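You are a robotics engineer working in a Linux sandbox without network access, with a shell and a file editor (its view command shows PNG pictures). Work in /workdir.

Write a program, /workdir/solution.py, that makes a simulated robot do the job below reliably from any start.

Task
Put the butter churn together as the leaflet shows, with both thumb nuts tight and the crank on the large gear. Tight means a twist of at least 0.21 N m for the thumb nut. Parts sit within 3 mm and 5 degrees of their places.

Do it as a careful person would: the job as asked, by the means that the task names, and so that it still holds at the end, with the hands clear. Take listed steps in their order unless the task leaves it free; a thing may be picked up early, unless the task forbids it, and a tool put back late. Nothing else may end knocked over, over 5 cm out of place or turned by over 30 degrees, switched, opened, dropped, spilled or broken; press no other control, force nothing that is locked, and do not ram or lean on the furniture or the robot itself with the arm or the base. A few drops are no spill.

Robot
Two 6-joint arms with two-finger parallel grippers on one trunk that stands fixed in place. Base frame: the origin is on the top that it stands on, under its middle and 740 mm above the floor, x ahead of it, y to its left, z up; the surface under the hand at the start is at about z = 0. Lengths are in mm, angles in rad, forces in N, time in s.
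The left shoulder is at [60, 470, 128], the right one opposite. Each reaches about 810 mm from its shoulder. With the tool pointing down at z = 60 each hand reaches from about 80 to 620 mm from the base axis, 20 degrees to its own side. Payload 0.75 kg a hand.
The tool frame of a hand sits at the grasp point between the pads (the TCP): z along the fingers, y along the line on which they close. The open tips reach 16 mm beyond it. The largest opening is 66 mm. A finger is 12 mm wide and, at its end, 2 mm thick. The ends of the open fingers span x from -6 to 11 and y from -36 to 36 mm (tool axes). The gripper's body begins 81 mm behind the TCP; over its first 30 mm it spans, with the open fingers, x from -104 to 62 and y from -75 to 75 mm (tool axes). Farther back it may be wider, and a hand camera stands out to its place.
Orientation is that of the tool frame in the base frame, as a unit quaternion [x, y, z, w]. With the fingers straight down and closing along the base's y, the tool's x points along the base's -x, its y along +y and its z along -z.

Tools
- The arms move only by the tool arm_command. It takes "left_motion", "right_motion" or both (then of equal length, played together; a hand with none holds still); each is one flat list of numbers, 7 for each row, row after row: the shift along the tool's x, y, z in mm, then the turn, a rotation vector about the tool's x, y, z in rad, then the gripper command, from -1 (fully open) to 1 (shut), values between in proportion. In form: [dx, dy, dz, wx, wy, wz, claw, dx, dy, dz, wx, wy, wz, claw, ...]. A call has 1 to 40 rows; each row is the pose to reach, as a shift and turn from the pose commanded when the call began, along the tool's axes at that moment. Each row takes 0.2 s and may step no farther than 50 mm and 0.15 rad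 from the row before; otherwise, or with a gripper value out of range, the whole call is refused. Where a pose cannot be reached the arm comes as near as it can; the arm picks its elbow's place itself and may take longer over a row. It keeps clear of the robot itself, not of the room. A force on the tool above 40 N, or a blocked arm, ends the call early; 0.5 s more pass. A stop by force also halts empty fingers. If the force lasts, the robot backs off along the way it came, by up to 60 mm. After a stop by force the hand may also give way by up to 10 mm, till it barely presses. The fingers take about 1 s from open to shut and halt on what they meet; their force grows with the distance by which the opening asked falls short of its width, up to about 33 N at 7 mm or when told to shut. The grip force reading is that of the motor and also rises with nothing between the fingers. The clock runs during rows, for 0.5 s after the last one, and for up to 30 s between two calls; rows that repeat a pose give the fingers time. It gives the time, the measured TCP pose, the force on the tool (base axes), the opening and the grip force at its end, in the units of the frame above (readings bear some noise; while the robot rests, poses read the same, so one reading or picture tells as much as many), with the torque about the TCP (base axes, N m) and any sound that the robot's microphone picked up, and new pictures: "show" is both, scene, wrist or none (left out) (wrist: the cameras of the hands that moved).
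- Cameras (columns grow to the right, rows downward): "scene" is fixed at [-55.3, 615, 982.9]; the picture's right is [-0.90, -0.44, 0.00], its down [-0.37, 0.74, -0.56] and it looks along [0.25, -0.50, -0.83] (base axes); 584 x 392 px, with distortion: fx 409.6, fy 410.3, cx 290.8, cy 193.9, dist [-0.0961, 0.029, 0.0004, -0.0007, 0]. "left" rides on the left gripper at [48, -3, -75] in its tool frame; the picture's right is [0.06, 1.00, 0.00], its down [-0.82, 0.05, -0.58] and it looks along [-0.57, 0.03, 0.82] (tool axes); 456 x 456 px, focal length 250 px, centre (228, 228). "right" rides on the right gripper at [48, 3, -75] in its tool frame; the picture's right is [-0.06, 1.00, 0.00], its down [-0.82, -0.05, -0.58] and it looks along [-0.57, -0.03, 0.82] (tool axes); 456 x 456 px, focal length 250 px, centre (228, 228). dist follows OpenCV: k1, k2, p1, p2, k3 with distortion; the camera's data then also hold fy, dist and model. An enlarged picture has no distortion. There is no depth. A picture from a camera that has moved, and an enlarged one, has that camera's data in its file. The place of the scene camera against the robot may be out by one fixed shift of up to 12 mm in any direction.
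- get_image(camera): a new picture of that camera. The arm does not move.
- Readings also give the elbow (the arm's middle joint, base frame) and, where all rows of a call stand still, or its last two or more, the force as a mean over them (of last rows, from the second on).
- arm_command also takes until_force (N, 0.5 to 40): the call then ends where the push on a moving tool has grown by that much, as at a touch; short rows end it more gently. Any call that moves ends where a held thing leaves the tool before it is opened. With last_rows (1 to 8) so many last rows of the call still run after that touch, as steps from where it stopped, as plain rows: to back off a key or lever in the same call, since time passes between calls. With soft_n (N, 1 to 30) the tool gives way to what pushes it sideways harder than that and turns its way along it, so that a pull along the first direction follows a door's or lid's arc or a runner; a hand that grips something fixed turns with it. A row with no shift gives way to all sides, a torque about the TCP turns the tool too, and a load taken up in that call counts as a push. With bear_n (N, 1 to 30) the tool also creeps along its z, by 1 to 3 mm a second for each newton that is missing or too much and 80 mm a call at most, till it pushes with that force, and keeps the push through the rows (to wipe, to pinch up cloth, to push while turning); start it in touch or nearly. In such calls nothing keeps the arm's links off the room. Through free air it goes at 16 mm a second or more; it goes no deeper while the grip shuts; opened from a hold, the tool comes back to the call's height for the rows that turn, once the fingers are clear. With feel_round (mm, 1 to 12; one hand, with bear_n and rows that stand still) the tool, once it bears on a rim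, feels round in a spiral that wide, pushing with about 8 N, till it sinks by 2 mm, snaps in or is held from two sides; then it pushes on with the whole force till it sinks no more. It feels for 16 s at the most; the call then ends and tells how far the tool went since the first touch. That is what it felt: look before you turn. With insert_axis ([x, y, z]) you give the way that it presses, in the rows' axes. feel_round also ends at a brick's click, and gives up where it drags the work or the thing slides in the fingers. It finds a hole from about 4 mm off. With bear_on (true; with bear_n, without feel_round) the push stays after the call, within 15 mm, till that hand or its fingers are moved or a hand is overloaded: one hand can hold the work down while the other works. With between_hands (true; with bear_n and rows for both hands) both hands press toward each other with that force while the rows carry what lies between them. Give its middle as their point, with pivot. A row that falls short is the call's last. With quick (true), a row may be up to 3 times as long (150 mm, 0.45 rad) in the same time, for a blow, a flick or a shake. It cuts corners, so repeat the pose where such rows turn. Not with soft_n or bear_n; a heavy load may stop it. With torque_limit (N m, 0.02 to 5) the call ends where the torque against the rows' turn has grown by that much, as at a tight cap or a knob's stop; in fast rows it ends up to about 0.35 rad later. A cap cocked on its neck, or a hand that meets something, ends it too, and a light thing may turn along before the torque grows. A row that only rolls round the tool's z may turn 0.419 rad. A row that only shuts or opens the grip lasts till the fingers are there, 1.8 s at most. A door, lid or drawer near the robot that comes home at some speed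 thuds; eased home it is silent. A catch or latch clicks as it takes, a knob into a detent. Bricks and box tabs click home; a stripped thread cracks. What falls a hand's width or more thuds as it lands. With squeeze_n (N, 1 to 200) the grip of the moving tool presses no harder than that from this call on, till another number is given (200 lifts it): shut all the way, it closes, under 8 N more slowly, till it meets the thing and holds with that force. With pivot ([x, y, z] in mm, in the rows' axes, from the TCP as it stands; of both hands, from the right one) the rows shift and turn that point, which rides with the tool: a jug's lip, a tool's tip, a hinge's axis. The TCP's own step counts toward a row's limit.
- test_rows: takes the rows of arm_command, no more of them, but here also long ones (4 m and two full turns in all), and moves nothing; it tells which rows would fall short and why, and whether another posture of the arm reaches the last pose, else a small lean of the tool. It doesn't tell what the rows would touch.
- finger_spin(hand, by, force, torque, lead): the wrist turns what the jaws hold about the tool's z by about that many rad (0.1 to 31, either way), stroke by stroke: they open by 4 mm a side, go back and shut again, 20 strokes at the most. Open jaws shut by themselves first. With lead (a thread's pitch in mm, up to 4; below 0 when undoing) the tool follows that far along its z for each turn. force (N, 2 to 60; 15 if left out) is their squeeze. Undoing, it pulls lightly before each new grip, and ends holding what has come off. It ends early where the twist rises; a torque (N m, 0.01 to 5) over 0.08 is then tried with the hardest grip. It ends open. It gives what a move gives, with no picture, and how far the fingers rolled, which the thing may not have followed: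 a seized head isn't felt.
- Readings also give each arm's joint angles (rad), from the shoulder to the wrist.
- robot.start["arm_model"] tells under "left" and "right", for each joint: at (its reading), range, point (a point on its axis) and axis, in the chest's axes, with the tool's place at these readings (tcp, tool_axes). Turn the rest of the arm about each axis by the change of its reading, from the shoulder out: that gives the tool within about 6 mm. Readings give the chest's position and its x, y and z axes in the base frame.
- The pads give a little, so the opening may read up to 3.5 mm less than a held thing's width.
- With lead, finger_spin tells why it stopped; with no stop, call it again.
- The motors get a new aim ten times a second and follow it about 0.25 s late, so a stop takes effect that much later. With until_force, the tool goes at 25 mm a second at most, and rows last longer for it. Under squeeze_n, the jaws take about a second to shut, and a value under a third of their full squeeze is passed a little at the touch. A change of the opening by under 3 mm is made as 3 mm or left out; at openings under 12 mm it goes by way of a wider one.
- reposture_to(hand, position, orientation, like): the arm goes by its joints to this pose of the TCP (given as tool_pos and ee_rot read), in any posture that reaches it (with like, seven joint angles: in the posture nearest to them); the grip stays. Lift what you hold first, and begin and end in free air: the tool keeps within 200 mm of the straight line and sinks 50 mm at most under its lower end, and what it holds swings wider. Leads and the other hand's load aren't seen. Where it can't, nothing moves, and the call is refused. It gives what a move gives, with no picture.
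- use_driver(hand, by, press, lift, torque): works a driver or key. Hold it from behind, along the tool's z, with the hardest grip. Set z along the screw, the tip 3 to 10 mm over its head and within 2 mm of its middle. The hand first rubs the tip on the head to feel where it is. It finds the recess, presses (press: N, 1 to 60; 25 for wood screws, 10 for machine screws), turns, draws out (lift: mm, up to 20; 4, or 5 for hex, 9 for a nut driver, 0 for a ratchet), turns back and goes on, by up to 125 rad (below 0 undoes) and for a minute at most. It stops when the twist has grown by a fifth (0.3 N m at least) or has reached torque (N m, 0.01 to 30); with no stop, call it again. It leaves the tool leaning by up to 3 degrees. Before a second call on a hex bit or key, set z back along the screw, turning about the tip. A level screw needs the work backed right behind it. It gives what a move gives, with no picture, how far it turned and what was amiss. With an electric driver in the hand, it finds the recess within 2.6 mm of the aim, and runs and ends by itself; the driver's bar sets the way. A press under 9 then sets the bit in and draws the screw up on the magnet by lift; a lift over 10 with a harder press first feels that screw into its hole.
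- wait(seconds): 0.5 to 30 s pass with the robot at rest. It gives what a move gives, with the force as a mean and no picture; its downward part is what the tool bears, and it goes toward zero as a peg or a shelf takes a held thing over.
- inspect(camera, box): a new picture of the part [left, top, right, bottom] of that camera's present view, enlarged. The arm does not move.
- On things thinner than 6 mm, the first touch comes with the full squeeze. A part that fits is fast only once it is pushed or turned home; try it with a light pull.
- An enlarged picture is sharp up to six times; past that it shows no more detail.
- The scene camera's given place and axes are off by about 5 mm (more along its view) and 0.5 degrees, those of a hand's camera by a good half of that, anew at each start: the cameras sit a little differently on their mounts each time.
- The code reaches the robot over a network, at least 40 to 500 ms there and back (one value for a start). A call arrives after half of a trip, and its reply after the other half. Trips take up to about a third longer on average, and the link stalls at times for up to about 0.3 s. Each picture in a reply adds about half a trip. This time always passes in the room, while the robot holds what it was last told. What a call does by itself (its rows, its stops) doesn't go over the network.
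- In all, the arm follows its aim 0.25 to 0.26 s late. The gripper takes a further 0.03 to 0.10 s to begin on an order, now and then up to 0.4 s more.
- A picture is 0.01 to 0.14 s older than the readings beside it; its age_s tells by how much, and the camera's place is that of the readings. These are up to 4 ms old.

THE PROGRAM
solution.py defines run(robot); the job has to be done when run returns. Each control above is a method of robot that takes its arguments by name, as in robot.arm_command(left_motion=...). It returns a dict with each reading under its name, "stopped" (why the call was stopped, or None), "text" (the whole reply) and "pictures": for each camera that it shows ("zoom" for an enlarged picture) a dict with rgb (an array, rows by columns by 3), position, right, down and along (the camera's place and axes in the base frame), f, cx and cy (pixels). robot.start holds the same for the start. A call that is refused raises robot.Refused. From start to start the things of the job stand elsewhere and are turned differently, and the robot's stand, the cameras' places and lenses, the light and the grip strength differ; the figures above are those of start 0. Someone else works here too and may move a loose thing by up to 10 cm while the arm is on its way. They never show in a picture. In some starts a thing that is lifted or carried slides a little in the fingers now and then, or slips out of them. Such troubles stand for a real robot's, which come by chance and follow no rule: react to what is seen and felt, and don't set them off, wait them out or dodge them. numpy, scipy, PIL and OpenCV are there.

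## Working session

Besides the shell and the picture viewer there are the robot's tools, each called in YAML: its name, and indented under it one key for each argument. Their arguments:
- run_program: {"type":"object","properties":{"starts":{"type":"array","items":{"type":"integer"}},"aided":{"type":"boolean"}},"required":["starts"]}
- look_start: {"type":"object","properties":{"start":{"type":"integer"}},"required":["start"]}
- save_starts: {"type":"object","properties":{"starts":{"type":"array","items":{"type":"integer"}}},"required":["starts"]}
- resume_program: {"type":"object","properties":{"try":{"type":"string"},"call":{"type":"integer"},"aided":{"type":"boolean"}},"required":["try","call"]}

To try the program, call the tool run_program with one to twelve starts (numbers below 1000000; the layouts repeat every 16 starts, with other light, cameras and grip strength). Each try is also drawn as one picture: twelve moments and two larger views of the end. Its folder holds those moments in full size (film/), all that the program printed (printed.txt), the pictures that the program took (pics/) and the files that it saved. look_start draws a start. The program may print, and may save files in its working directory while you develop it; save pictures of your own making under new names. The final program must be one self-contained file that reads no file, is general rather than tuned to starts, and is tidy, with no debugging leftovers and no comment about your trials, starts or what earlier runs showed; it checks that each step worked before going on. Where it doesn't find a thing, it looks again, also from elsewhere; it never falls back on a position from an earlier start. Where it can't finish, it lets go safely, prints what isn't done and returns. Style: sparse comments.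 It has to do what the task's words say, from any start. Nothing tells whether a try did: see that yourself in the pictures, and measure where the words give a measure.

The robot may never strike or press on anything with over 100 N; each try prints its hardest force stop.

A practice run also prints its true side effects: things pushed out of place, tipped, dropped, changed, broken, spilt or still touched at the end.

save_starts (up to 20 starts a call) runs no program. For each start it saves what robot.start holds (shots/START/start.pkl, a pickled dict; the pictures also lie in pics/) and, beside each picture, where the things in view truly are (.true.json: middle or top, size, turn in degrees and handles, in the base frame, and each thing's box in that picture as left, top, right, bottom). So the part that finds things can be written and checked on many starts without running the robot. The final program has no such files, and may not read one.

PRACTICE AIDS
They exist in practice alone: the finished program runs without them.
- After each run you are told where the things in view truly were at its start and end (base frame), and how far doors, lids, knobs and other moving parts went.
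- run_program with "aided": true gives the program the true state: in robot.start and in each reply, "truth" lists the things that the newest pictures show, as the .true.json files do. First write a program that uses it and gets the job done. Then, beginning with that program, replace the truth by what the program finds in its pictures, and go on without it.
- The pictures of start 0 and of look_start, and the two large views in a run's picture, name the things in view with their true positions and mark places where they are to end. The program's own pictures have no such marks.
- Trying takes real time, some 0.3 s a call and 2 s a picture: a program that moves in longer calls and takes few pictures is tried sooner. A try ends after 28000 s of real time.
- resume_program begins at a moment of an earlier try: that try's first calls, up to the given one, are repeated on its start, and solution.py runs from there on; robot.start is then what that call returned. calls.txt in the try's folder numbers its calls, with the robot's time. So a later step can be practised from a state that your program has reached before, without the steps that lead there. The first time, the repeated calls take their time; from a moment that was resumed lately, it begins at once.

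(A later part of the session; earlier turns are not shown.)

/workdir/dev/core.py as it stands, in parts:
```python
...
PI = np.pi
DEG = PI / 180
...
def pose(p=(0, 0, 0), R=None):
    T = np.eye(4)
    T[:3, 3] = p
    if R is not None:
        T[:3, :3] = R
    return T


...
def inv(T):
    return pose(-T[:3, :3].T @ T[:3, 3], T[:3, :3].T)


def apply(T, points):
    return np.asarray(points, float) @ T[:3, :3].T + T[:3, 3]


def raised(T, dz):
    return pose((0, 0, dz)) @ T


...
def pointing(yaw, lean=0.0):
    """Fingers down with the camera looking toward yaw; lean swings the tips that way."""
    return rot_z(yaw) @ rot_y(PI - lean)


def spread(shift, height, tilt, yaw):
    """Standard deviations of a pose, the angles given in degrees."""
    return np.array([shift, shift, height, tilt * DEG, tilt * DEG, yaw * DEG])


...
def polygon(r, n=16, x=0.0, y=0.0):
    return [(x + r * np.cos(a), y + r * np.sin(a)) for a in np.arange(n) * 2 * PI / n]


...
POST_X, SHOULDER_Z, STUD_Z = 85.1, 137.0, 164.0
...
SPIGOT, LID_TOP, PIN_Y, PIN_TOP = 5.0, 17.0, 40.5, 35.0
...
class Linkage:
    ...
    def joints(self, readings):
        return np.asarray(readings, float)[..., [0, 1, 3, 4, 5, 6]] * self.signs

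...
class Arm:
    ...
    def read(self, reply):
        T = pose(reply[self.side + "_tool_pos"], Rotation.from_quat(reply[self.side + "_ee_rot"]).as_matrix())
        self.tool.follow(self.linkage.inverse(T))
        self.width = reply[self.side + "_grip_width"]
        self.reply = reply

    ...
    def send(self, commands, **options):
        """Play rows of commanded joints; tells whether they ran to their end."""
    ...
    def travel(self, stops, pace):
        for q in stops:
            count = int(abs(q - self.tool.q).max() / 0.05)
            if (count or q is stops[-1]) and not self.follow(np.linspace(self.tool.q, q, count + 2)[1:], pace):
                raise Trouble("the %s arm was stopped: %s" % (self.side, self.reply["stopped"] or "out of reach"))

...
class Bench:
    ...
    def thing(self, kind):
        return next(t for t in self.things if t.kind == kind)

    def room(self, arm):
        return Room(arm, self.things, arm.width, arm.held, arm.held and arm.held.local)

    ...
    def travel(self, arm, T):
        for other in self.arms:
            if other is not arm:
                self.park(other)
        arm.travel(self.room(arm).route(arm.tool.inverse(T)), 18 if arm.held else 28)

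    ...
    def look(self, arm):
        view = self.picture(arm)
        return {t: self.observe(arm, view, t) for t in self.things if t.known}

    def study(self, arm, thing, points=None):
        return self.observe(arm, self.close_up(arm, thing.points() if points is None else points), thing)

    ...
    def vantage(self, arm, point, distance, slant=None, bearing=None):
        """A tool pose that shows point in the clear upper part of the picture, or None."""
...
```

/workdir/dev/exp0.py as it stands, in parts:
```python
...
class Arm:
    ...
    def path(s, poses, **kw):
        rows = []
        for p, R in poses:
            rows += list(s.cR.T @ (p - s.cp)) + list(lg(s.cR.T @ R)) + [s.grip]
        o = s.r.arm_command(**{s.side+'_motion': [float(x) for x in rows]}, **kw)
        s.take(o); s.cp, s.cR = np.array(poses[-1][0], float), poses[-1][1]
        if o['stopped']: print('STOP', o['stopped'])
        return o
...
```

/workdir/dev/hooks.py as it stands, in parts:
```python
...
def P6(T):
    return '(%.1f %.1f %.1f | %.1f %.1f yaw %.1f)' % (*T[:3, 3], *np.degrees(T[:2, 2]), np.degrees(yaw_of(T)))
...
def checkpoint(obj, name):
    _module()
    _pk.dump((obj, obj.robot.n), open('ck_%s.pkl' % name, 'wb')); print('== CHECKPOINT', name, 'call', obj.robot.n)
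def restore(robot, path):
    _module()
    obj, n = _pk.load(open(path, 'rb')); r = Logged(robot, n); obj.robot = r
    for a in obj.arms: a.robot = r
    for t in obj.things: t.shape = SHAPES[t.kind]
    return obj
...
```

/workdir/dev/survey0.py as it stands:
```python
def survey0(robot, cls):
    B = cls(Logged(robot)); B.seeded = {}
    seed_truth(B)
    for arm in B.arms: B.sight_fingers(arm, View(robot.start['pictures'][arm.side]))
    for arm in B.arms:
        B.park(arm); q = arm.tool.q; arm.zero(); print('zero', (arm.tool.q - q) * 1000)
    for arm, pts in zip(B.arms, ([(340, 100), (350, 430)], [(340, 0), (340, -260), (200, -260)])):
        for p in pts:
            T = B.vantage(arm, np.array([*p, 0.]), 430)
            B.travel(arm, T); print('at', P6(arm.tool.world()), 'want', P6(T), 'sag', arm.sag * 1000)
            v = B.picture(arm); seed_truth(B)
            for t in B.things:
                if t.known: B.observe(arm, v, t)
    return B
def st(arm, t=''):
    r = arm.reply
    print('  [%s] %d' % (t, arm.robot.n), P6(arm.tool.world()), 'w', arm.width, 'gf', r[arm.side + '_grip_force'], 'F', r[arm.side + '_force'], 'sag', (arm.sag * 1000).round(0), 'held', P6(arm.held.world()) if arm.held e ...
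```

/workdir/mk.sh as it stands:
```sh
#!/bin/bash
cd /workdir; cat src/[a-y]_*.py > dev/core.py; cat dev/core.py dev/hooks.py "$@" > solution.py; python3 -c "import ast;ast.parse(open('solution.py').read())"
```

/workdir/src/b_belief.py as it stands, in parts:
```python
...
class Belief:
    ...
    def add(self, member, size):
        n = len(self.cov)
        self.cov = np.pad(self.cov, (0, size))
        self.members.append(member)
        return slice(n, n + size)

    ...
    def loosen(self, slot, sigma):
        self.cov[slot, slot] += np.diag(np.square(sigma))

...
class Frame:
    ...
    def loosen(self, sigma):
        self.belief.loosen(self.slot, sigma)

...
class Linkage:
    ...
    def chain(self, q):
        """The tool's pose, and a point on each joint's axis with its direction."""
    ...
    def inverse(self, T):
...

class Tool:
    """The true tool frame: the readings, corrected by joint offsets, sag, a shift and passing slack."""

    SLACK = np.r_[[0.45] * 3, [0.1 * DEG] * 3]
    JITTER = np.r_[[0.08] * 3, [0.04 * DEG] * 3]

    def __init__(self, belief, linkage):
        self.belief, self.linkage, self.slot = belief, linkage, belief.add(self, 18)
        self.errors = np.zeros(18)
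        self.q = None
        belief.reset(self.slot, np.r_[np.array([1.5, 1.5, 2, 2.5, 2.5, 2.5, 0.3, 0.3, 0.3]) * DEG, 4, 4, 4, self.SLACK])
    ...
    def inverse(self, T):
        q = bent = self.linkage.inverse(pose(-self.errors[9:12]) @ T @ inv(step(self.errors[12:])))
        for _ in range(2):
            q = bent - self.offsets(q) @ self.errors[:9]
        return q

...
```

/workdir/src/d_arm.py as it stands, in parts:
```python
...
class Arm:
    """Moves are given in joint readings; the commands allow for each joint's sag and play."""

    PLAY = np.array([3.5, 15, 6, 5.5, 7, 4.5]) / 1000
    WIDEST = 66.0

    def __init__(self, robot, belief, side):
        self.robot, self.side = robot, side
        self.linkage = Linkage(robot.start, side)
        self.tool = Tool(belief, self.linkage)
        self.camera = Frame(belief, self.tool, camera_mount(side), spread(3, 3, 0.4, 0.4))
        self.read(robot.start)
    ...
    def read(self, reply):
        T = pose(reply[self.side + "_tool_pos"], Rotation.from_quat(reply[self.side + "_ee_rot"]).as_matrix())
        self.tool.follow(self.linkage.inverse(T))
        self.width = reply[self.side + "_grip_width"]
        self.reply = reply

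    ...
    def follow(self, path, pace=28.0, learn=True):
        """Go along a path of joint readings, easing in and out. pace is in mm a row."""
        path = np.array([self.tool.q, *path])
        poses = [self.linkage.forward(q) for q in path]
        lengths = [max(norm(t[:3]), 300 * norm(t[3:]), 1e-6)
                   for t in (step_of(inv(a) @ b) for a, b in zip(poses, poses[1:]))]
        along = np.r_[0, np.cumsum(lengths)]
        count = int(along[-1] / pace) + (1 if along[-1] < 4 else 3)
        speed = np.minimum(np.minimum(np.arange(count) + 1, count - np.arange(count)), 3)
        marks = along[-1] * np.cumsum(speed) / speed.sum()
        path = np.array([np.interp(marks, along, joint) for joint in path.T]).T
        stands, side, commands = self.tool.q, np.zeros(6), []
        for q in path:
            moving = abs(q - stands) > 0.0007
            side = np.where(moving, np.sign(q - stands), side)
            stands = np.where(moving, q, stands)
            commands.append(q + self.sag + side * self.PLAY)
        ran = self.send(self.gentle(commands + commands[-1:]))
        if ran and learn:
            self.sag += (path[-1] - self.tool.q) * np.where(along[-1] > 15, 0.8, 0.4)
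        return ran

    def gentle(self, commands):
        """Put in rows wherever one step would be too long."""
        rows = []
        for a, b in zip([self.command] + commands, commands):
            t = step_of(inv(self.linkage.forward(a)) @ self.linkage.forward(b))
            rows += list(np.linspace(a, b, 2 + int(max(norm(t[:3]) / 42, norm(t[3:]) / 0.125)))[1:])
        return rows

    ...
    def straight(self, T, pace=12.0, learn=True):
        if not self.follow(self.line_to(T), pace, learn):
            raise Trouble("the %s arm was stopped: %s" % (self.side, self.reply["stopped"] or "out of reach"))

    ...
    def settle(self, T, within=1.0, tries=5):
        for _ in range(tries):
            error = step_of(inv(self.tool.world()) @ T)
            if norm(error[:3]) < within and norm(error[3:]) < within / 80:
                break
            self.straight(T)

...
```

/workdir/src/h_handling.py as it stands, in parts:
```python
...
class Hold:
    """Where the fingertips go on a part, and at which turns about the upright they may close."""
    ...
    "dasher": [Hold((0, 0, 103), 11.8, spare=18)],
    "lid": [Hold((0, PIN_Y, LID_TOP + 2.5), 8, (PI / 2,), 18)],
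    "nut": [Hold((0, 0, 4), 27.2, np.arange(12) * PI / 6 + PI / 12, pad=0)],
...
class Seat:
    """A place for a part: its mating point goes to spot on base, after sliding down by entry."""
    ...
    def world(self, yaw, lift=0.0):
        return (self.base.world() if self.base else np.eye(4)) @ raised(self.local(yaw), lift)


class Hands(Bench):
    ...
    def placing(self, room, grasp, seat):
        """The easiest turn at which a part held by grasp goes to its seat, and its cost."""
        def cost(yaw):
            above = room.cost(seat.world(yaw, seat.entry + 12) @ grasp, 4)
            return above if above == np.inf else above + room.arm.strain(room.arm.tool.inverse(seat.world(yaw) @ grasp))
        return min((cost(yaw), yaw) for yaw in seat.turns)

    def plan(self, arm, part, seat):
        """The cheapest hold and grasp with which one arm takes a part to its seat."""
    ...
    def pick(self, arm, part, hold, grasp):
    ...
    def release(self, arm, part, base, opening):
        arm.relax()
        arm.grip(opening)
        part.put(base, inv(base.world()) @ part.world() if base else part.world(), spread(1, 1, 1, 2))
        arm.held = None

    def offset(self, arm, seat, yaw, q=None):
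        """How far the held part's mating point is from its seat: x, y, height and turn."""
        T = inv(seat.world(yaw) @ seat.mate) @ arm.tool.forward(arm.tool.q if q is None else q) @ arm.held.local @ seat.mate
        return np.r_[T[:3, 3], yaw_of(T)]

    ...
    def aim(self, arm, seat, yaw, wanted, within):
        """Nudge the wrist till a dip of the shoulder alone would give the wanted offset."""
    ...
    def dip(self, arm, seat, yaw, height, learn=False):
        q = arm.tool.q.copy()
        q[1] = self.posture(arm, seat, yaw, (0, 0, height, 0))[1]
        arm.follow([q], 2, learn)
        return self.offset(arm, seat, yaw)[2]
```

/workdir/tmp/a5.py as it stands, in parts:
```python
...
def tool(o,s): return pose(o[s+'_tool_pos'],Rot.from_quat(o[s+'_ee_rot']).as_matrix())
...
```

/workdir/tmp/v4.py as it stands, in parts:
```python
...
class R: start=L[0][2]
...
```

View /workdir/tmp/m.png

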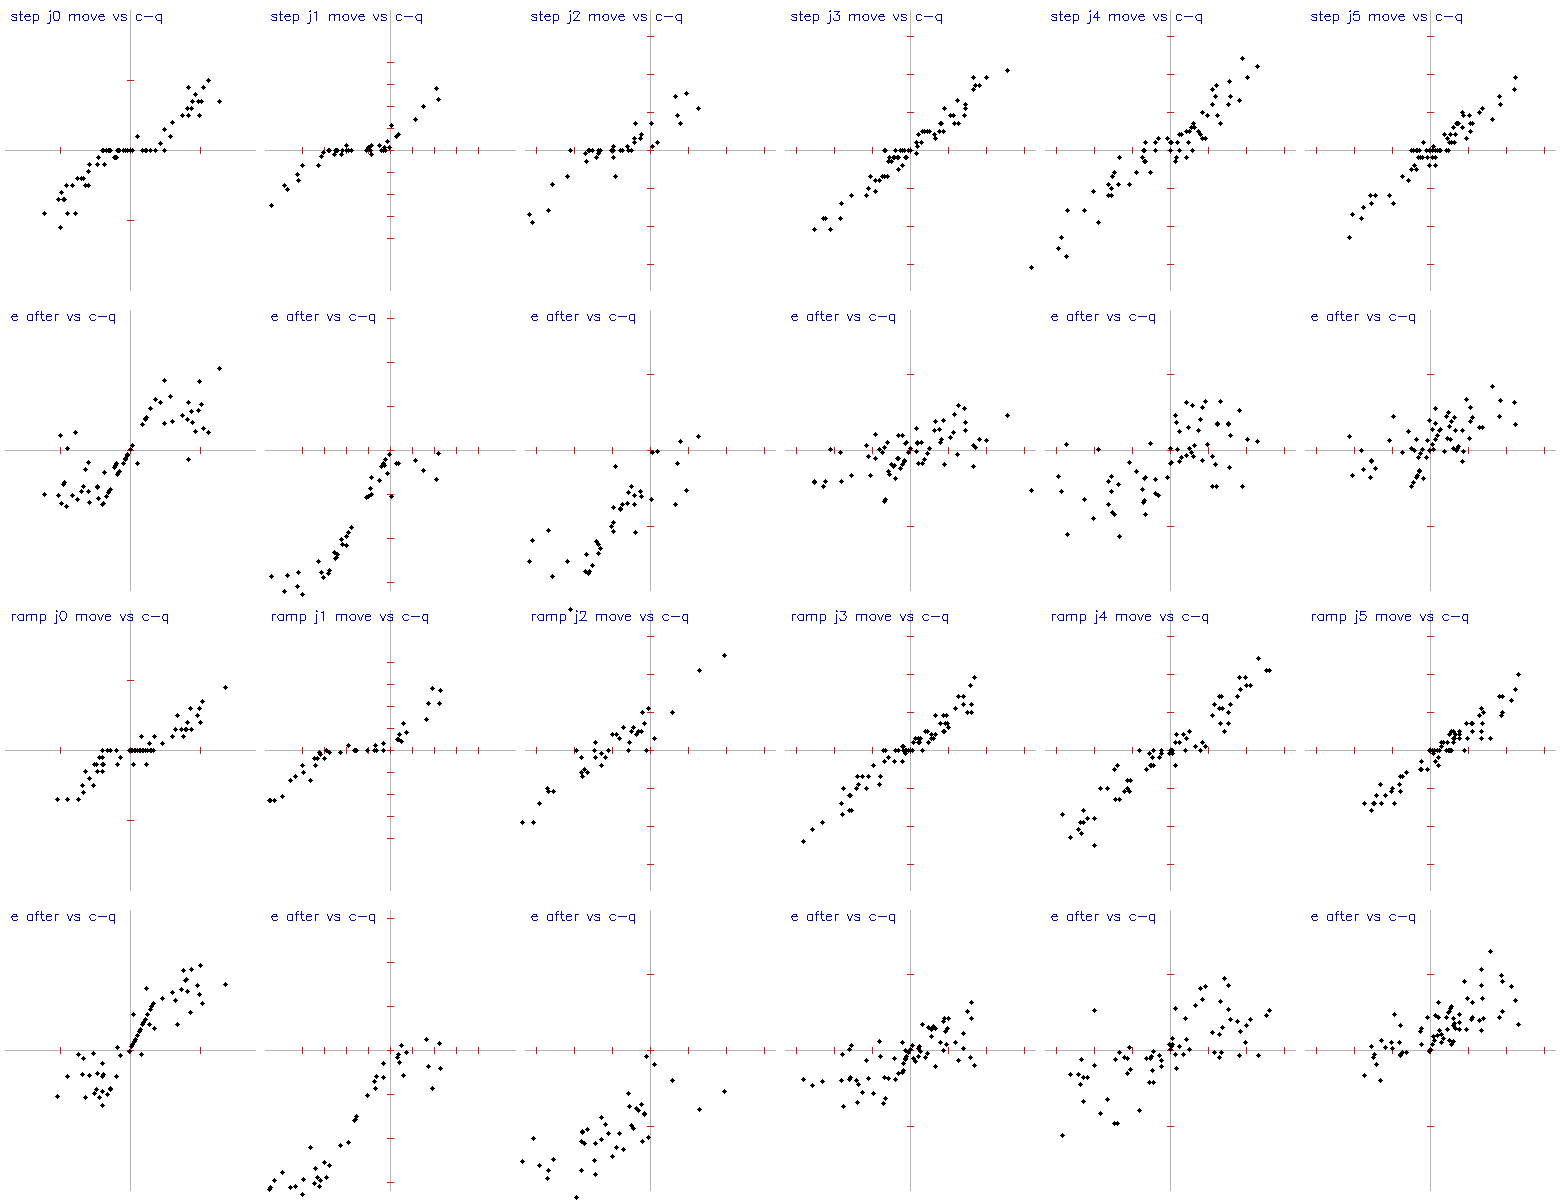

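```bash
cd /workdir; cat > tmp/p2.py <<'E'
import pickle,numpy as np,cv2
np.set_printoptions(precision=1,suppress=True,linewidth=200)
c0,out=pickle.load(open('runs/013_start0/steps.pkl','rb'))
C=(np.array([o[2] for o in out])-c0)*1000; Q=(np.array([o[5] for o in out])-c0)*1000; R=(np.array([o[4] for o in out])-c0)*1000
print('raw-ik',(R-Q).mean(0),(R-Q).std(0))
for k in range(1,45): print(C[k],Q[k],(C-Q)[k])
E
python3 tmp/p2.py
```

```text
raw-ik [-0.1  0.2 -0.7 -0.2  1.  -0.5] [0.8 1.1 1.5 1.1 1.3 0.9]
[  5.2   0.    0.  -13.2   9.1   0.9] [ 2.1 28.7  5.5 -8.2 12.  -0.9] [  3.1 -28.7  -5.5  -5.1  -2.8   1.8]
[ -2.7   0.    0.   -1.3 -13.2  -2.3] [-0.3 29.   2.  -2.2 -3.7 -2.2] [ -2.4 -29.   -2.    0.9  -9.5  -0.2]
[-4.7  0.   0.  -6.1 -0.5 11.5] [-1.  28.4  6.6 -6.9 -7.6  7.7] [ -3.7 -28.4  -6.6   0.8   7.1   3.8]
[  7.4   0.    0.   -6.2 -12.2  11.3] [ 7.6 28.   6.5 -8.9 -6.2  9.7] [ -0.2 -28.   -6.5   2.6  -6.    1.5]
[ 0.3  0.   0.   7.7  4.1 10. ] [ 0.1 28.8  4.1  9.   6.7  5.2] [  0.1 -28.8  -4.1  -1.3  -2.6   4.9]
[ -7.4   0.    0.  -12.3   5.1   8.5] [-5.7 27.   5.9 -7.5  6.2 10.2] [ -1.6 -27.   -5.9  -4.8  -1.1  -1.7]
[1.5 0.  0.  0.3 0.4 6.1] [-2.  27.9  3.6 -0.1  8.3  8.3] [  3.5 -27.9  -3.6   0.4  -7.9  -2.2]
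[ -5.6   0.    0.    8.  -11.1   7.3] [-4.  26.2  5.1 11.4 -4.3  6.8] [ -1.6 -26.2  -5.1  -3.4  -6.8   0.4]
[-4.9  0.   0.  10.1 13.6 -0.7] [-3.3 27.   3.7 10.2 15.2  0.3] [ -1.6 -27.   -3.7  -0.   -1.7  -1. ]
[-3.6  0.   0.   6.2 12.1 -5.2] [-3.5 26.8  3.2 10.2 15.8  0.2] [ -0.2 -26.8  -3.2  -4.   -3.7  -5.4]
[ -4.6   0.    0.   13.  -12.6  -0.4] [-4.1 24.7  6.1 13.2 -9.1 -0.2] [ -0.4 -24.7  -6.1  -0.2  -3.4  -0.2]
[  6.3   0.    0.  -13.3   6.2  10.1] [ 1.8 25.7  4.2 -9.6  1.2  8.3] [  4.5 -25.7  -4.2  -3.7   5.1   1.7]
[ 5.2  0.   0.  -7.1  9.7 -6.9] [ 3.4 25.   5.2 -7.4  8.9 -4. ] [  1.9 -25.   -5.2   0.3   0.7  -2.9]
[ 5.3  0.   0.  -9.4 -4.5 -4.4] [ 3.6 23.4  6.9 -9.3  5.3 -4.2] [  1.7 -23.4  -6.9  -0.   -9.8  -0.2]
[  3.1   0.    0.  -13.8  -8.6  -1.9] [  3.2  24.6   4.6 -10.5  -4.3  -4.8] [ -0.2 -24.6  -4.6  -3.3  -4.2   2.9]
[-6.3  0.   0.   6.3  5.5 -1.7] [-4.8 23.2  6.4  5.2 -1.5 -2.4] [ -1.5 -23.2  -6.4   1.1   7.    0.7]
[ 5.9  0.   0.  -4.4  1.6 -7.3] [ 3.5 24.3  5.3 -1.3 -0.5 -2.6] [  2.4 -24.3  -5.3  -3.1   2.1  -4.7]
[  7.9   0.    0.  -12.   -8.7   6.3] [ 4.5 23.   6.9 -9.7 -3.3  3.8] [  3.4 -23.   -6.9  -2.3  -5.4   2.5]
[ 3.2  0.   0.  -2.2  5.9 -1.1] [ 5.8 20.8  9.5 -5.9 -1.2 -1.3] [ -2.7 -20.8  -9.5   3.7   7.1   0.2]
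[ 1.4  0.   0.  -3.8 -1.9 -3.2] [ 4.  19.8 10.7 -3.1 -0.5 -2.5] [ -2.6 -19.8 -10.7  -0.7  -1.4  -0.6]
[-6.2  0.   0.  -5.2 -6.7  1.8] [-2.3 22.4  6.6 -5.1 -7.   2.4] [ -3.9 -22.4  -6.6  -0.1   0.2  -0.5]
[ 7.5  0.   0.   7.3  3.5 10. ] [ 6.8 21.1  8.1  3.2  4.  13.3] [  0.8 -21.1  -8.1   4.1  -0.5  -3.3]
[  3.    0.    0.   -0.3 -10.3  -8.8] [ 6.2 20.7  8.2  3.1 -4.4 -5.3] [ -3.1 -20.7  -8.2  -3.5  -6.   -3.5]
[ 0.1  0.   0.   7.5  0.9 -8.4] [ 3.5 22.2  5.2  7.9  1.5 -6.8] [ -3.5 -22.2  -5.2  -0.4  -0.6  -1.6]
[  7.4   0.    0.    9.7 -13.5   5.6] [  3.7  20.3   7.3  10.1 -11.5   4.2] [  3.8 -20.3  -7.3  -0.4  -2.    1.4]
[-5.   0.   0.   9.6 -4.  11.4] [-1.  21.2  5.6 11.2 -4.4 11.6] [ -4.  -21.2  -5.6  -1.6   0.4  -0.2]
[ 2.   0.   0.  -5.3 -3.8 10.6] [-1.1 20.7  6.7 -0.6 -1.1 11.8] [  3.1 -20.7  -6.7  -4.8  -2.6  -1.2]
[-4.8  0.   0.  -3.9  5.1 -2.9] [-1.4 21.4  4.2 -2.1  6.2 -0.4] [ -3.4 -21.4  -4.2  -1.8  -1.1  -2.5]
[-1.9  0.   0.  -0.2 17.  -5.1] [-1.1 21.5  4.6 -1.7 19.1 -4.4] [ -0.8 -21.5  -4.6   1.6  -2.2  -0.8]
[  4.    0.    0.   11.3 -17.4  -4.7] [ -0.2  21.2   4.4  11.3 -11.9  -6.5] [  4.2 -21.2  -4.4   0.1  -5.5   1.8]
[ 8.   0.   0.   3.  11.   3.1] [ 6.3 18.8  8.4  2.5  8.9 -1.7] [  1.7 -18.8  -8.4   0.4   2.2   4.8]
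[-2.2  0.   0.  -1.5 -4.6 -0.6] [-0.6 20.5  5.2  1.5  4.2 -1.6] [ -1.6 -20.5  -5.2  -3.   -8.8   1. ]
[-6.   0.   0.  -3.1 10.5  2.5] [-2.8 19.6  7.  -0.2  8.9 -1.4] [ -3.1 -19.6  -7.   -3.    1.6   3.9]
[ 5.8  0.   0.  -5.9 10.2 -6. ] [ 3.7 18.7  6.9 -5.8  8.1 -0.5] [  2.1 -18.7  -6.9  -0.2   2.1  -5.4]
[-6.8  0.   0.   7.7  1.1  2.7] [-1.3 18.9  7.1  2.4  1.3 -1.2] [ -5.5 -18.9  -7.1   5.3  -0.2   3.9]
[ -7.5   0.    0.    2.  -12.3  10.8] [-4.2 18.1  7.8  2.  -7.7  8.2] [ -3.2 -18.1  -7.8  -0.1  -4.6   2.7]
[-5.5  0.   0.   6.1 -8.1 -8.8] [-4.6 20.6  2.6  7.  -0.4 -7.2] [ -0.9 -20.6  -2.6  -0.9  -7.6  -1.6]
[-7.3  0.   0.   1.  -1.8 11. ] [-4.7 19.2  9.   2.3 -1.   8.8] [ -2.6 -19.2  -9.   -1.2  -0.7   2.2]
[  7.3   0.    0.    9.7  15.8 -11.5] [  5.1  18.3   9.6   7.3  12.7 -10.7] [  2.1 -18.3  -9.6   2.3   3.1  -0.8]
[-6.1  0.   0.   2.8 -8.6 -5.7] [-4.  18.5  8.7  3.4 -2.6 -9.1] [ -2.1 -18.5  -8.7  -0.6  -6.    3.5]
[ -3.4   0.    0.    4.2   3.8 -11.2] [-3.6 19.2  8.1  6.1 -1.8 -8.1] [  0.2 -19.2  -8.1  -1.9   5.6  -3. ]
[ -1.1   0.    0.   -3.2 -17.3 -10. ] [-3.4 18.6  8.5 -0.5 -9.5 -6.7] [  2.3 -18.6  -8.5  -2.7  -7.8  -3.3]
[ -4.5   0.    0.   10.8  -6.6 -11.5] [ -2.3  17.2  10.2   3.1 -11.8  -7.6] [ -2.2 -17.2 -10.2   7.6   5.2  -3.9]
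[ 5.2  0.   0.  13.   9.1 -3.9] [ 3.  15.9 13.1 10.6  0.8 -3.3] [  2.2 -15.9 -13.1   2.3   8.4  -0.6]
```

```bash
cd /workdir; cat > dev/e9.py <<'E'
def run(robot):
    B = restore(robot, '/workdir/runs/011_start0/ck_dasher.pkl')
    arm = B.arms[1]
    B.travel(arm, pose((280, -150, 230), pointing(58 * DEG, 0 * DEG)))
    rng = np.random.default_rng(1); out = []
    raw = lambda: arm.linkage.joints(arm.reply['right_joint angles'])
    c0 = arm.command.copy()
    for k in range(14):
        c = c0.copy(); c[[3, 4]] += rng.uniform(-1, 1, 2) * .016
        arm.send([c, c]); Q = [arm.tool.q - c0]; R = [raw() - c0]
        for i in range(4):
            if k % 2: arm.read(B.robot.wait(seconds=.5))
            else: arm.send([c])
            Q.append(arm.tool.q - c0); R.append(raw() - c0)
        Q = np.array(Q) * 1000; R = np.array(R) * 1000
        print('wait' if k % 2 else 'rows', ((c - c0) * 1000)[3:5].round(1), 'j1', R[:, 1].round(), 'j2', R[:, 2].round(), 'j3', R[:, 3].round(), 'j4', R[:, 4].round(), Q[:, 4].round())
E
./mk.sh dev/survey0.py dev/e9.py
```

```text
(no output)
```

resume_program:
  try: "011_start0"
  call: 119
  aided: true

```text
start 0: the program ran to its end; ended at 250 s after 74 calls; force stops 0; side effects: none; picture: runs/014_start0/film.png
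truly, at the start (base frame, mm): churn stand middle [304.0, 27.0, 82.0], turned 6.0 degrees; churn jar middle [444.0, 378.0, 64.0], turned -89.0 degrees; churn dasher middle [311.0, 461.0, 77.0], turned 52.0 degrees; churn lid middle [441.0, -282.0, 22.0], turned 81.0 degrees; small gear middle [338.0, -225.0, 14.0], turned -90.0 degrees; large gear middle [298.0, -165.0, 22.0], turned -90.0 degrees; churn crank middle [153.0, -281.0, 22.0], turned -26.0 degrees; thumb nut middle [475.0, 462.0, 12.0], turned -84.0 degrees; thumb nut middle [279.0, -348.0, 12.0], turned -24.0 degrees; churn leaflet middle [613.0, 80.0, 133.0], turned -90.0 degrees; grey prep tray middle [368.0, -240.0, 6.0], turned -90.0 degrees; teal prep tray middle [389.0, 432.0, 6.0], turned -89.0 degrees
truly, at the end (base frame, mm): churn stand middle [304.0, 27.0, 82.0], turned 6.0 degrees; churn jar middle [304.0, 26.0, 76.0], turned -125.0 degrees; churn dasher middle [302.0, 26.0, 95.0], turned 6.0 degrees; churn lid middle [441.0, -282.0, 22.0], turned 81.0 degrees; small gear middle [338.0, -225.0, 14.0], turned -90.0 degrees; large gear middle [298.0, -165.0, 22.0], turned -90.0 degrees; churn crank middle [153.0, -281.0, 22.0], turned -26.0 degrees; thumb nut middle [475.0, 462.0, 12.0], turned -84.0 degrees; thumb nut middle [279.0, -348.0, 12.0], turned -24.0 degrees; grey prep tray middle [368.0, -240.0, 6.0], turned -90.0 degrees; teal prep tray middle [389.0, 432.0, 6.0], turned -89.0 degrees; churn leaflet middle [613.0, 80.0, 133.0], turned -90.0 degrees; napkin middle [326.0, -534.0, 18.0], its own corners [[304.0, -535.0, 1.0], [259.0, -607.0, 1.0], [353.0, -536.0, 1.0], [361.0, -410.0, 3.0]], 23% lying open
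rows [ 0.4 14.4] j1 [26. 26. 24. 24. 24.] j2 [4. 4. 4. 4. 4.] j3 [-0. -0. -0. -0. -0.] j4 [14. 14. 14. 14. 14.] [15. 16. 16. 16. 16.]
wait [-11.4  14.4] j1 [24. 24. 22. 22. 22.] j2 [4. 4. 4. 4. 4.] j3 [-5. -8. -8. -8. -8.] j4 [14. 14. 14. 14. 14.] [14. 16. 16. 16. 16.]
rows [-6.  -2.5] j1 [22. 22. 22. 20. 20.] j2 [4. 4. 4. 4. 4.] j3 [-5. -5. -5. -5. -5.] j4 [4. 4. 4. 4. 4.] [3. 4. 4. 2. 2.]
wait [10.5 -2.9] j1 [20. 20. 20. 20. 19.] j2 [6. 6. 6. 6. 6.] j3 [11. 11. 11. 11. 11.] j4 [-3. -3. -3. -3. -3.] [-6. -3. -3. -2. -2.]
rows [  1.6 -15.1] j1 [19. 19. 19. 19. 19.] j2 [6. 6. 6. 6. 6.] j3 [4. 4. 4. 4. 4.] j4 [-8. -8. -8. -8. -8.] [-7. -7. -9. -9. -9.]
wait [8.1 1.2] j1 [19. 19. 19. 19. 17.] j2 [6. 6. 6. 6. 6.] j3 [6. 6. 6. 6. 6.] j4 [2. 2. 2. 2. 2.] [2. 3. 2. 2. 2.]
rows [-5.4  9.2] j1 [17. 17. 17. 17. 17.] j2 [6. 6. 6. 6. 6.] j3 [-1. -1. -1. -1. -1.] j4 [8. 8. 8. 8. 8.] [7. 7. 7. 7. 7.]
wait [-6.3 -1.5] j1 [17. 17. 17. 15. 15.] j2 [8. 8. 8. 8. 6.] j3 [-3. -3. -3. -3. -3.] j4 [8. 8. 8. 6. 6.] [7. 7. 7. 5. 6.]
rows [-11.7  -3.1] j1 [15. 15. 15. 15. 15.] j2 [6. 6. 6. 6. 6.] j3 [ -7.  -7.  -7. -10. -10.] j4 [6. 6. 6. 6. 6.] [5. 5. 6. 5. 5.]
wait [-9.5 -7.6] j1 [15. 15. 15. 15. 15.] j2 [6. 6. 6. 6. 6.] j3 [-10. -10. -10. -10.  -8.] j4 [-3. -3. -3. -3. -3.] [-4. -4. -4. -4. -4.]
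rows [ 8. -7.] j1 [15. 15. 15. 14. 14.] j2 [9. 9. 9. 9. 9.] j3 [4. 4. 4. 4. 4.] j4 [-10. -10. -10. -10. -10.] [-11. -11. -11. -11. -11.]
wait [-0.5 15.4] j1 [14. 14. 14. 14. 14.] j2 [ 9.  9. 11. 11. 11.] j3 [4. 4. 4. 4. 4.] j4 [ 9. 11. 11. 11. 11.] [10. 10. 10. 10. 10.]
rows [14.8  7.2] j1 [14. 14. 14. 14. 14.] j2 [11.  9.  9.  9.  9.] j3 [9. 9. 9. 9. 9.] j4 [11. 11. 11. 11. 11.] [11. 12. 10. 10. 11.]
wait [ 1.3 -7.1] j1 [14. 14. 14. 14. 12.] j2 [9. 9. 9. 9. 9.] j3 [4. 4. 4. 4. 4.] j4 [-6. -6. -6. -6. -6.] [-4. -4. -7. -7. -8.]
```

```bash
cd /workdir; python3 - <<'E'
p='src/d_arm.py'; s=open(p).read()
s=s.replace("PLAY = np.array([3.5, 15, 6, 5.5, 7, 4.5]) / 1000","PLAY = np.array([2.7, 13.5, 4.5, 2.2, 3.2, 2.2]) / 1000")
s=s.replace("self.tool.follow(self.linkage.inverse(T))","self.tool.follow(self.linkage.blend(T, reply[self.side + \"_joint angles\"]))")
s=s.replace("""        stands, side, commands = self.tool.q, np.zeros(6), []
        for q in path:
            moving = abs(q - stands) > 0.0007
            side = np.where(moving, np.sign(q - stands), side)
            stands = np.where(moving, q, stands)
            commands.append(q + self.sag + side * self.PLAY)
        ran = self.send(self.gentle(commands + commands[-1:]))
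        if ran and learn:
            self.sag += (path[-1] - self.tool.q) * np.where(along[-1] > 15, 0.8, 0.4)
        return ran
""","""        stands, commands = self.tool.q, []
        side = ((self.command - stands - self.sag) / self.PLAY).clip(-0.5, 0.5)
        for q in path:
            moving = abs(q - stands) > 0.0007
            side = np.where(moving, np.sign(q - stands), side)
            stands = np.where(moving, q, stands)
            commands.append(q + self.sag + side * self.PLAY)
        ran = self.send(self.gentle(commands + commands[-1:]))
        if ran and learn:
            self.sag += (path[-1] - self.tool.q) * (0.7 if along[-1] > 40 else 0.3)
        return ran
""")
open(p,'w').write(s)
p='src/b_belief.py'; s=open(p).read()
s=s.replace('''

class Tool:''','''
    def blend(self, T, readings):
        """The joints from a pose and from joint readings, both of which come rounded."""
        q = self.inverse(T)
        _, points, axes = self.chain(q)
        J = np.vstack([np.cross(axes, T[:3, 3] - points).T / 65, axes.T])
        return q + np.linalg.solve(J.T @ J + np.eye(6), (self.joints(readings) - q).clip(-0.01, 0.01))


class Tool:''')
open(p,'w').write(s)
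p='src/h_handling.py'; s=open(p).read()
s=s.replace('"lid": [Hold((0, PIN_Y, LID_TOP + 2.5), 8, (PI / 2,), 18)],','"lid": [Hold((66, 0, 7), 36, (PI,)), Hold((-66, 0, 7), 36, (0,))],')
s+='''
    def engage(self, arm, seat, yaw, level, centre=(0, 0)):
        """Peck lightly, in ever wider rings, till the part slips past the rim at level."""
        rings = [(0, 0)] * 2 + polygon(0.8, 4) + polygon(1.5, 7)
        for aside in rings:
            if self.offset(arm, seat, yaw)[2] < level + 1.2:
                self.dip(arm, seat, yaw, level + 3)
            self.aim(arm, seat, yaw, (*np.add(centre, aside), level, 0), 0.4)
            if self.dip(arm, seat, yaw, level - 4) < level - 2:
                return True
        return False
'''
open(p,'w').write(s)
E
cat >> dev/hooks.py <<'E'
_dip0 = Hands.dip
def _dip(self, arm, seat, yaw, height, learn=False):
    o = self.offset(arm, seat, yaw); r = _dip0(self, arm, seat, yaw, height, learn); n = self.offset(arm, seat, yaw)
    print('    %d dip to %.1f from' % (self.robot.n, height), o * (1, 1, 1, 57.3), 'got', n * (1, 1, 1, 57.3), 'F', arm.reply[arm.side + '_force'])
    return r
Hands.dip = _dip
E
cat > dev/e7.py <<'E'
def run(robot):
    global VERBOSE
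    B = restore(robot, '/workdir/runs/011_start0/ck_dasher.pkl')
    stand, jar, dasher, part = B.thing('stand'), B.thing('jar'), B.thing('dasher'), B.thing('lid')
    arm = B.arms[1]
    seat = Seat(stand, (0, 0, SHOULDER_Z - SPIGOT), 35, (0, PI))
    c, hold, grasp = B.plan(arm, part, seat); print('plan', c, P6(grasp))
    B.pick(arm, part, hold, grasp); st(arm, 'picked'); print('in hand', P6(inv(part.local)), 'meant', P6(grasp))
    c, yaw = B.placing(B.room(arm), inv(part.local), seat); print(c, yaw)
    at = lambda lift: seat.world(yaw, lift) @ inv(part.local)
    B.travel(arm, at(seat.entry + 20)); st(arm, 'above')
    part.loosen(spread(1, 1, 1, 1)); B.look(arm); print('in hand', P6(inv(part.local)))
    VERBOSE = True
    arm.settle(at(seat.entry + 4), 1.5); B.look(arm); st(arm, 'near')
    checkpoint(B, 'lidnear')
    d = apply(inv(seat.world(yaw)) @ dasher.world(), (0, 0, 145)); print('dasher top', d)
    print('engage', B.engage(arm, seat, yaw, 35, d[:2])); part.loosen(spread(.3, .3, 1, .3)); B.look(arm)
    print('engage', B.engage(arm, seat, yaw, 27)); part.loosen(spread(.3, .3, 2, .3)); B.look(arm); st(arm)
    for h in (16, 10, 4, -1):
        arm.straight(at(h), 4, False); part.loosen(spread(.3, .3, 2, .3)); B.look(arm); print(h, B.offset(arm, seat, yaw)); st(arm)
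    B.release(arm, part, stand, hold.opening); st(arm, 'released'); VERBOSE = False
    arm.straight(raised(arm.tool.world(), 40)); B.look(arm); print(P6(part.local))
    B.travel(arm, B.vantage(arm, apply(stand.world(), (0, 0, 140)), 240, 30 * DEG)); B.look(arm); B.study(arm, part); print(P6(part.local), P6(dasher.local))
    checkpoint(B, part.kind)
E
./mk.sh dev/survey0.py dev/e7.py
```

```text
(no output)
```

resume_program:
  try: "011_start0"
  call: 119
  aided: true

```text
start 0: the program ran to its end; ended at 243 s after 53 calls; force stops 0; side effects: none; picture: runs/015_start0/film.png
truly, at the start (base frame, mm): churn stand middle [304.0, 27.0, 82.0], turned 6.0 degrees; churn jar middle [444.0, 378.0, 64.0], turned -89.0 degrees; churn dasher middle [311.0, 461.0, 77.0], turned 52.0 degrees; churn lid middle [441.0, -282.0, 22.0], turned 81.0 degrees; small gear middle [338.0, -225.0, 14.0], turned -90.0 degrees; large gear middle [298.0, -165.0, 22.0], turned -90.0 degrees; churn crank middle [153.0, -281.0, 22.0], turned -26.0 degrees; thumb nut middle [475.0, 462.0, 12.0], turned -84.0 degrees; thumb nut middle [279.0, -348.0, 12.0], turned -24.0 degrees; churn leaflet middle [613.0, 80.0, 133.0], turned -90.0 degrees; grey prep tray middle [368.0, -240.0, 6.0], turned -90.0 degrees; teal prep tray middle [389.0, 432.0, 6.0], turned -89.0 degrees
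truly, at the end (base frame, mm): churn stand middle [304.0, 27.0, 82.0], turned 6.0 degrees; churn jar middle [304.0, 26.0, 76.0], turned -125.0 degrees; churn dasher middle [303.0, 26.0, 95.0], turned 5.0 degrees; churn lid middle [303.0, 27.0, 148.0], turned 6.0 degrees; small gear middle [338.0, -225.0, 14.0], turned -90.0 degrees; large gear middle [298.0, -165.0, 22.0], turned -90.0 degrees; churn crank middle [153.0, -281.0, 22.0], turned -26.0 degrees; teal prep tray middle [389.0, 432.0, 6.0], turned -89.0 degrees; grey prep tray middle [368.0, -240.0, 6.0], turned -90.0 degrees; churn leaflet middle [613.0, 80.0, 133.0], turned -90.0 degrees
01 -0.03 -0.03]
    162 see r tray f250 n47 q1.00 m0.80 [-0.1   0.28 -0.01] [-0.01 -0.    0.04]
    162 see r dasher f250 n43 q0.70 m0.49 [-0.03  0.26  0.63] [-0.27  0.01 -0.01]
    162 see r lid f250 n219 q0.98 m0.65 [ 0.    0.01 -0.02] [ 0.02  0.03 -0.  ]
    162 see r large gear f250 n210 q0.91 m0.46 [ 0.06 -0.25 -0.24] [-0.01 -0.03 -0.02]
4 [-0.07  0.33  3.23  0.01]
  [] 162 (241.8 20.4 158.0 | -0.3 0.4 yaw -107.3) w 35.3 gf 32.9 F [5.1, 13.4, 0.0] sag [  0. -22. -13.  -3.   5.  -2.] held (303.0 27.4 135.4 | 0.2 -0.1 yaw 6.5)
      163 want [  1.  -2.  17.  -3. -16.   6.] miss [-0.2  0.2  0.9  1.6  0.7 -4. ] e [  3. -35. -10.  -6.   1.   4.]
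    164 see r stand f250 n225 q0.97 m0.66 [-0.02 -0.5  -0.08] [-0.06 -0.04 -0.01]
    164 see r tray f250 n46 q1.00 m0.80 [-0.04  0.26  0.09] [ 0.   -0.01  0.03]
    164 see r dasher f250 n61 q0.74 m0.43 [-0.03  0.09  0.15] [-0.1  -0.05  0.01]
    164 see r lid f250 n225 q0.95 m0.64 [-0.01  0.01 -0.02] [ 0.01  0.08 -0.  ]
    164 see r large gear f250 n203 q0.90 m0.45 [ 0.1  -0.21 -0.09] [ 0.05 -0.01 -0.03]
-1 [-0.28  0.31 -1.5   0.  ]
  [] 164 (241.6 20.4 153.3 | -0.3 0.3 yaw -105.3) w 35.3 gf 33.1 F [5.3, 13.0, 1.4] sag [  0. -22. -13.  -3.   5.  -2.] held (302.8 27.4 130.6 | 0.2 -0.0 yaw 6.4)
  [released] 166 (241.5 20.0 153.5 | -0.4 0.3 yaw -83.1) w 50.4 gf 0.2 F [0.7, 1.4, 0.9] sag [  0. -22. -13.  -3.   5.  -2.] held None
    168 see r stand f250 n258 q0.94 m0.62 [0.25 0.43 0.11] [ 0.08 -0.05  0.01]
    168 see r tray f250 n56 q1.00 m0.76 [-0.3   0.73 -0.08] [-0.    0.01  0.11]
    168 see r dasher f250 n40 q0.85 m0.45 [ 0.01 -0.    0.03] [ 0.01  0.02 -0.  ]
    168 see r lid f250 n279 q0.98 m0.66 [-0.16  0.01 -0.65] [-0.08 -0.45 -0.03]
    168 see r small gear f250 n79 q0.94 m0.51 [ 0.06 -0.32 -0.3 ] [-0.    0.   -0.04]
    168 see r large gear f250 n230 q0.94 m0.41 [ 0.03 -0.1  -0.07] [ 0.05 -0.03 -0.01]
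(-0.6 -0.0 130.1 | -0.1 0.1 yaw 0.2)
    171 see r stand f250 n120 q0.92 m0.59 [-0.54 -0.1  -0.08] [-0.03  0.06 -0.03]
    171 see r tray f250 n34 q1.00 m0.42 [0.01 0.25 0.26] [ 0.03 -0.02  0.05]
    171 see r tray f250 n83 q0.99 m0.76 [ 0.11 -2.04 -0.57] [-0.01 -0.05  0.24]
    171 see r dasher f250 n63 q0.67 m0.31 [ 0.13 -0.16 -0.23] [0.05 0.07 0.04]
    171 see r lid f250 n299 q0.99 m0.74 [ 0.02  0.1  -0.18] [-0.12  0.   -0.01]
    172 see r lid f467 n497 q0.95 m0.78 [-0.06 -0.02  0.12] [-0.01 -0.02 -0.04]
(-0.6 0.0 130.0 | -0.2 0.2 yaw 0.2) (-2.3 -0.3 21.5 | 0.2 0.0 yaw -0.1)
== CHECKPOINT lid call 172
```

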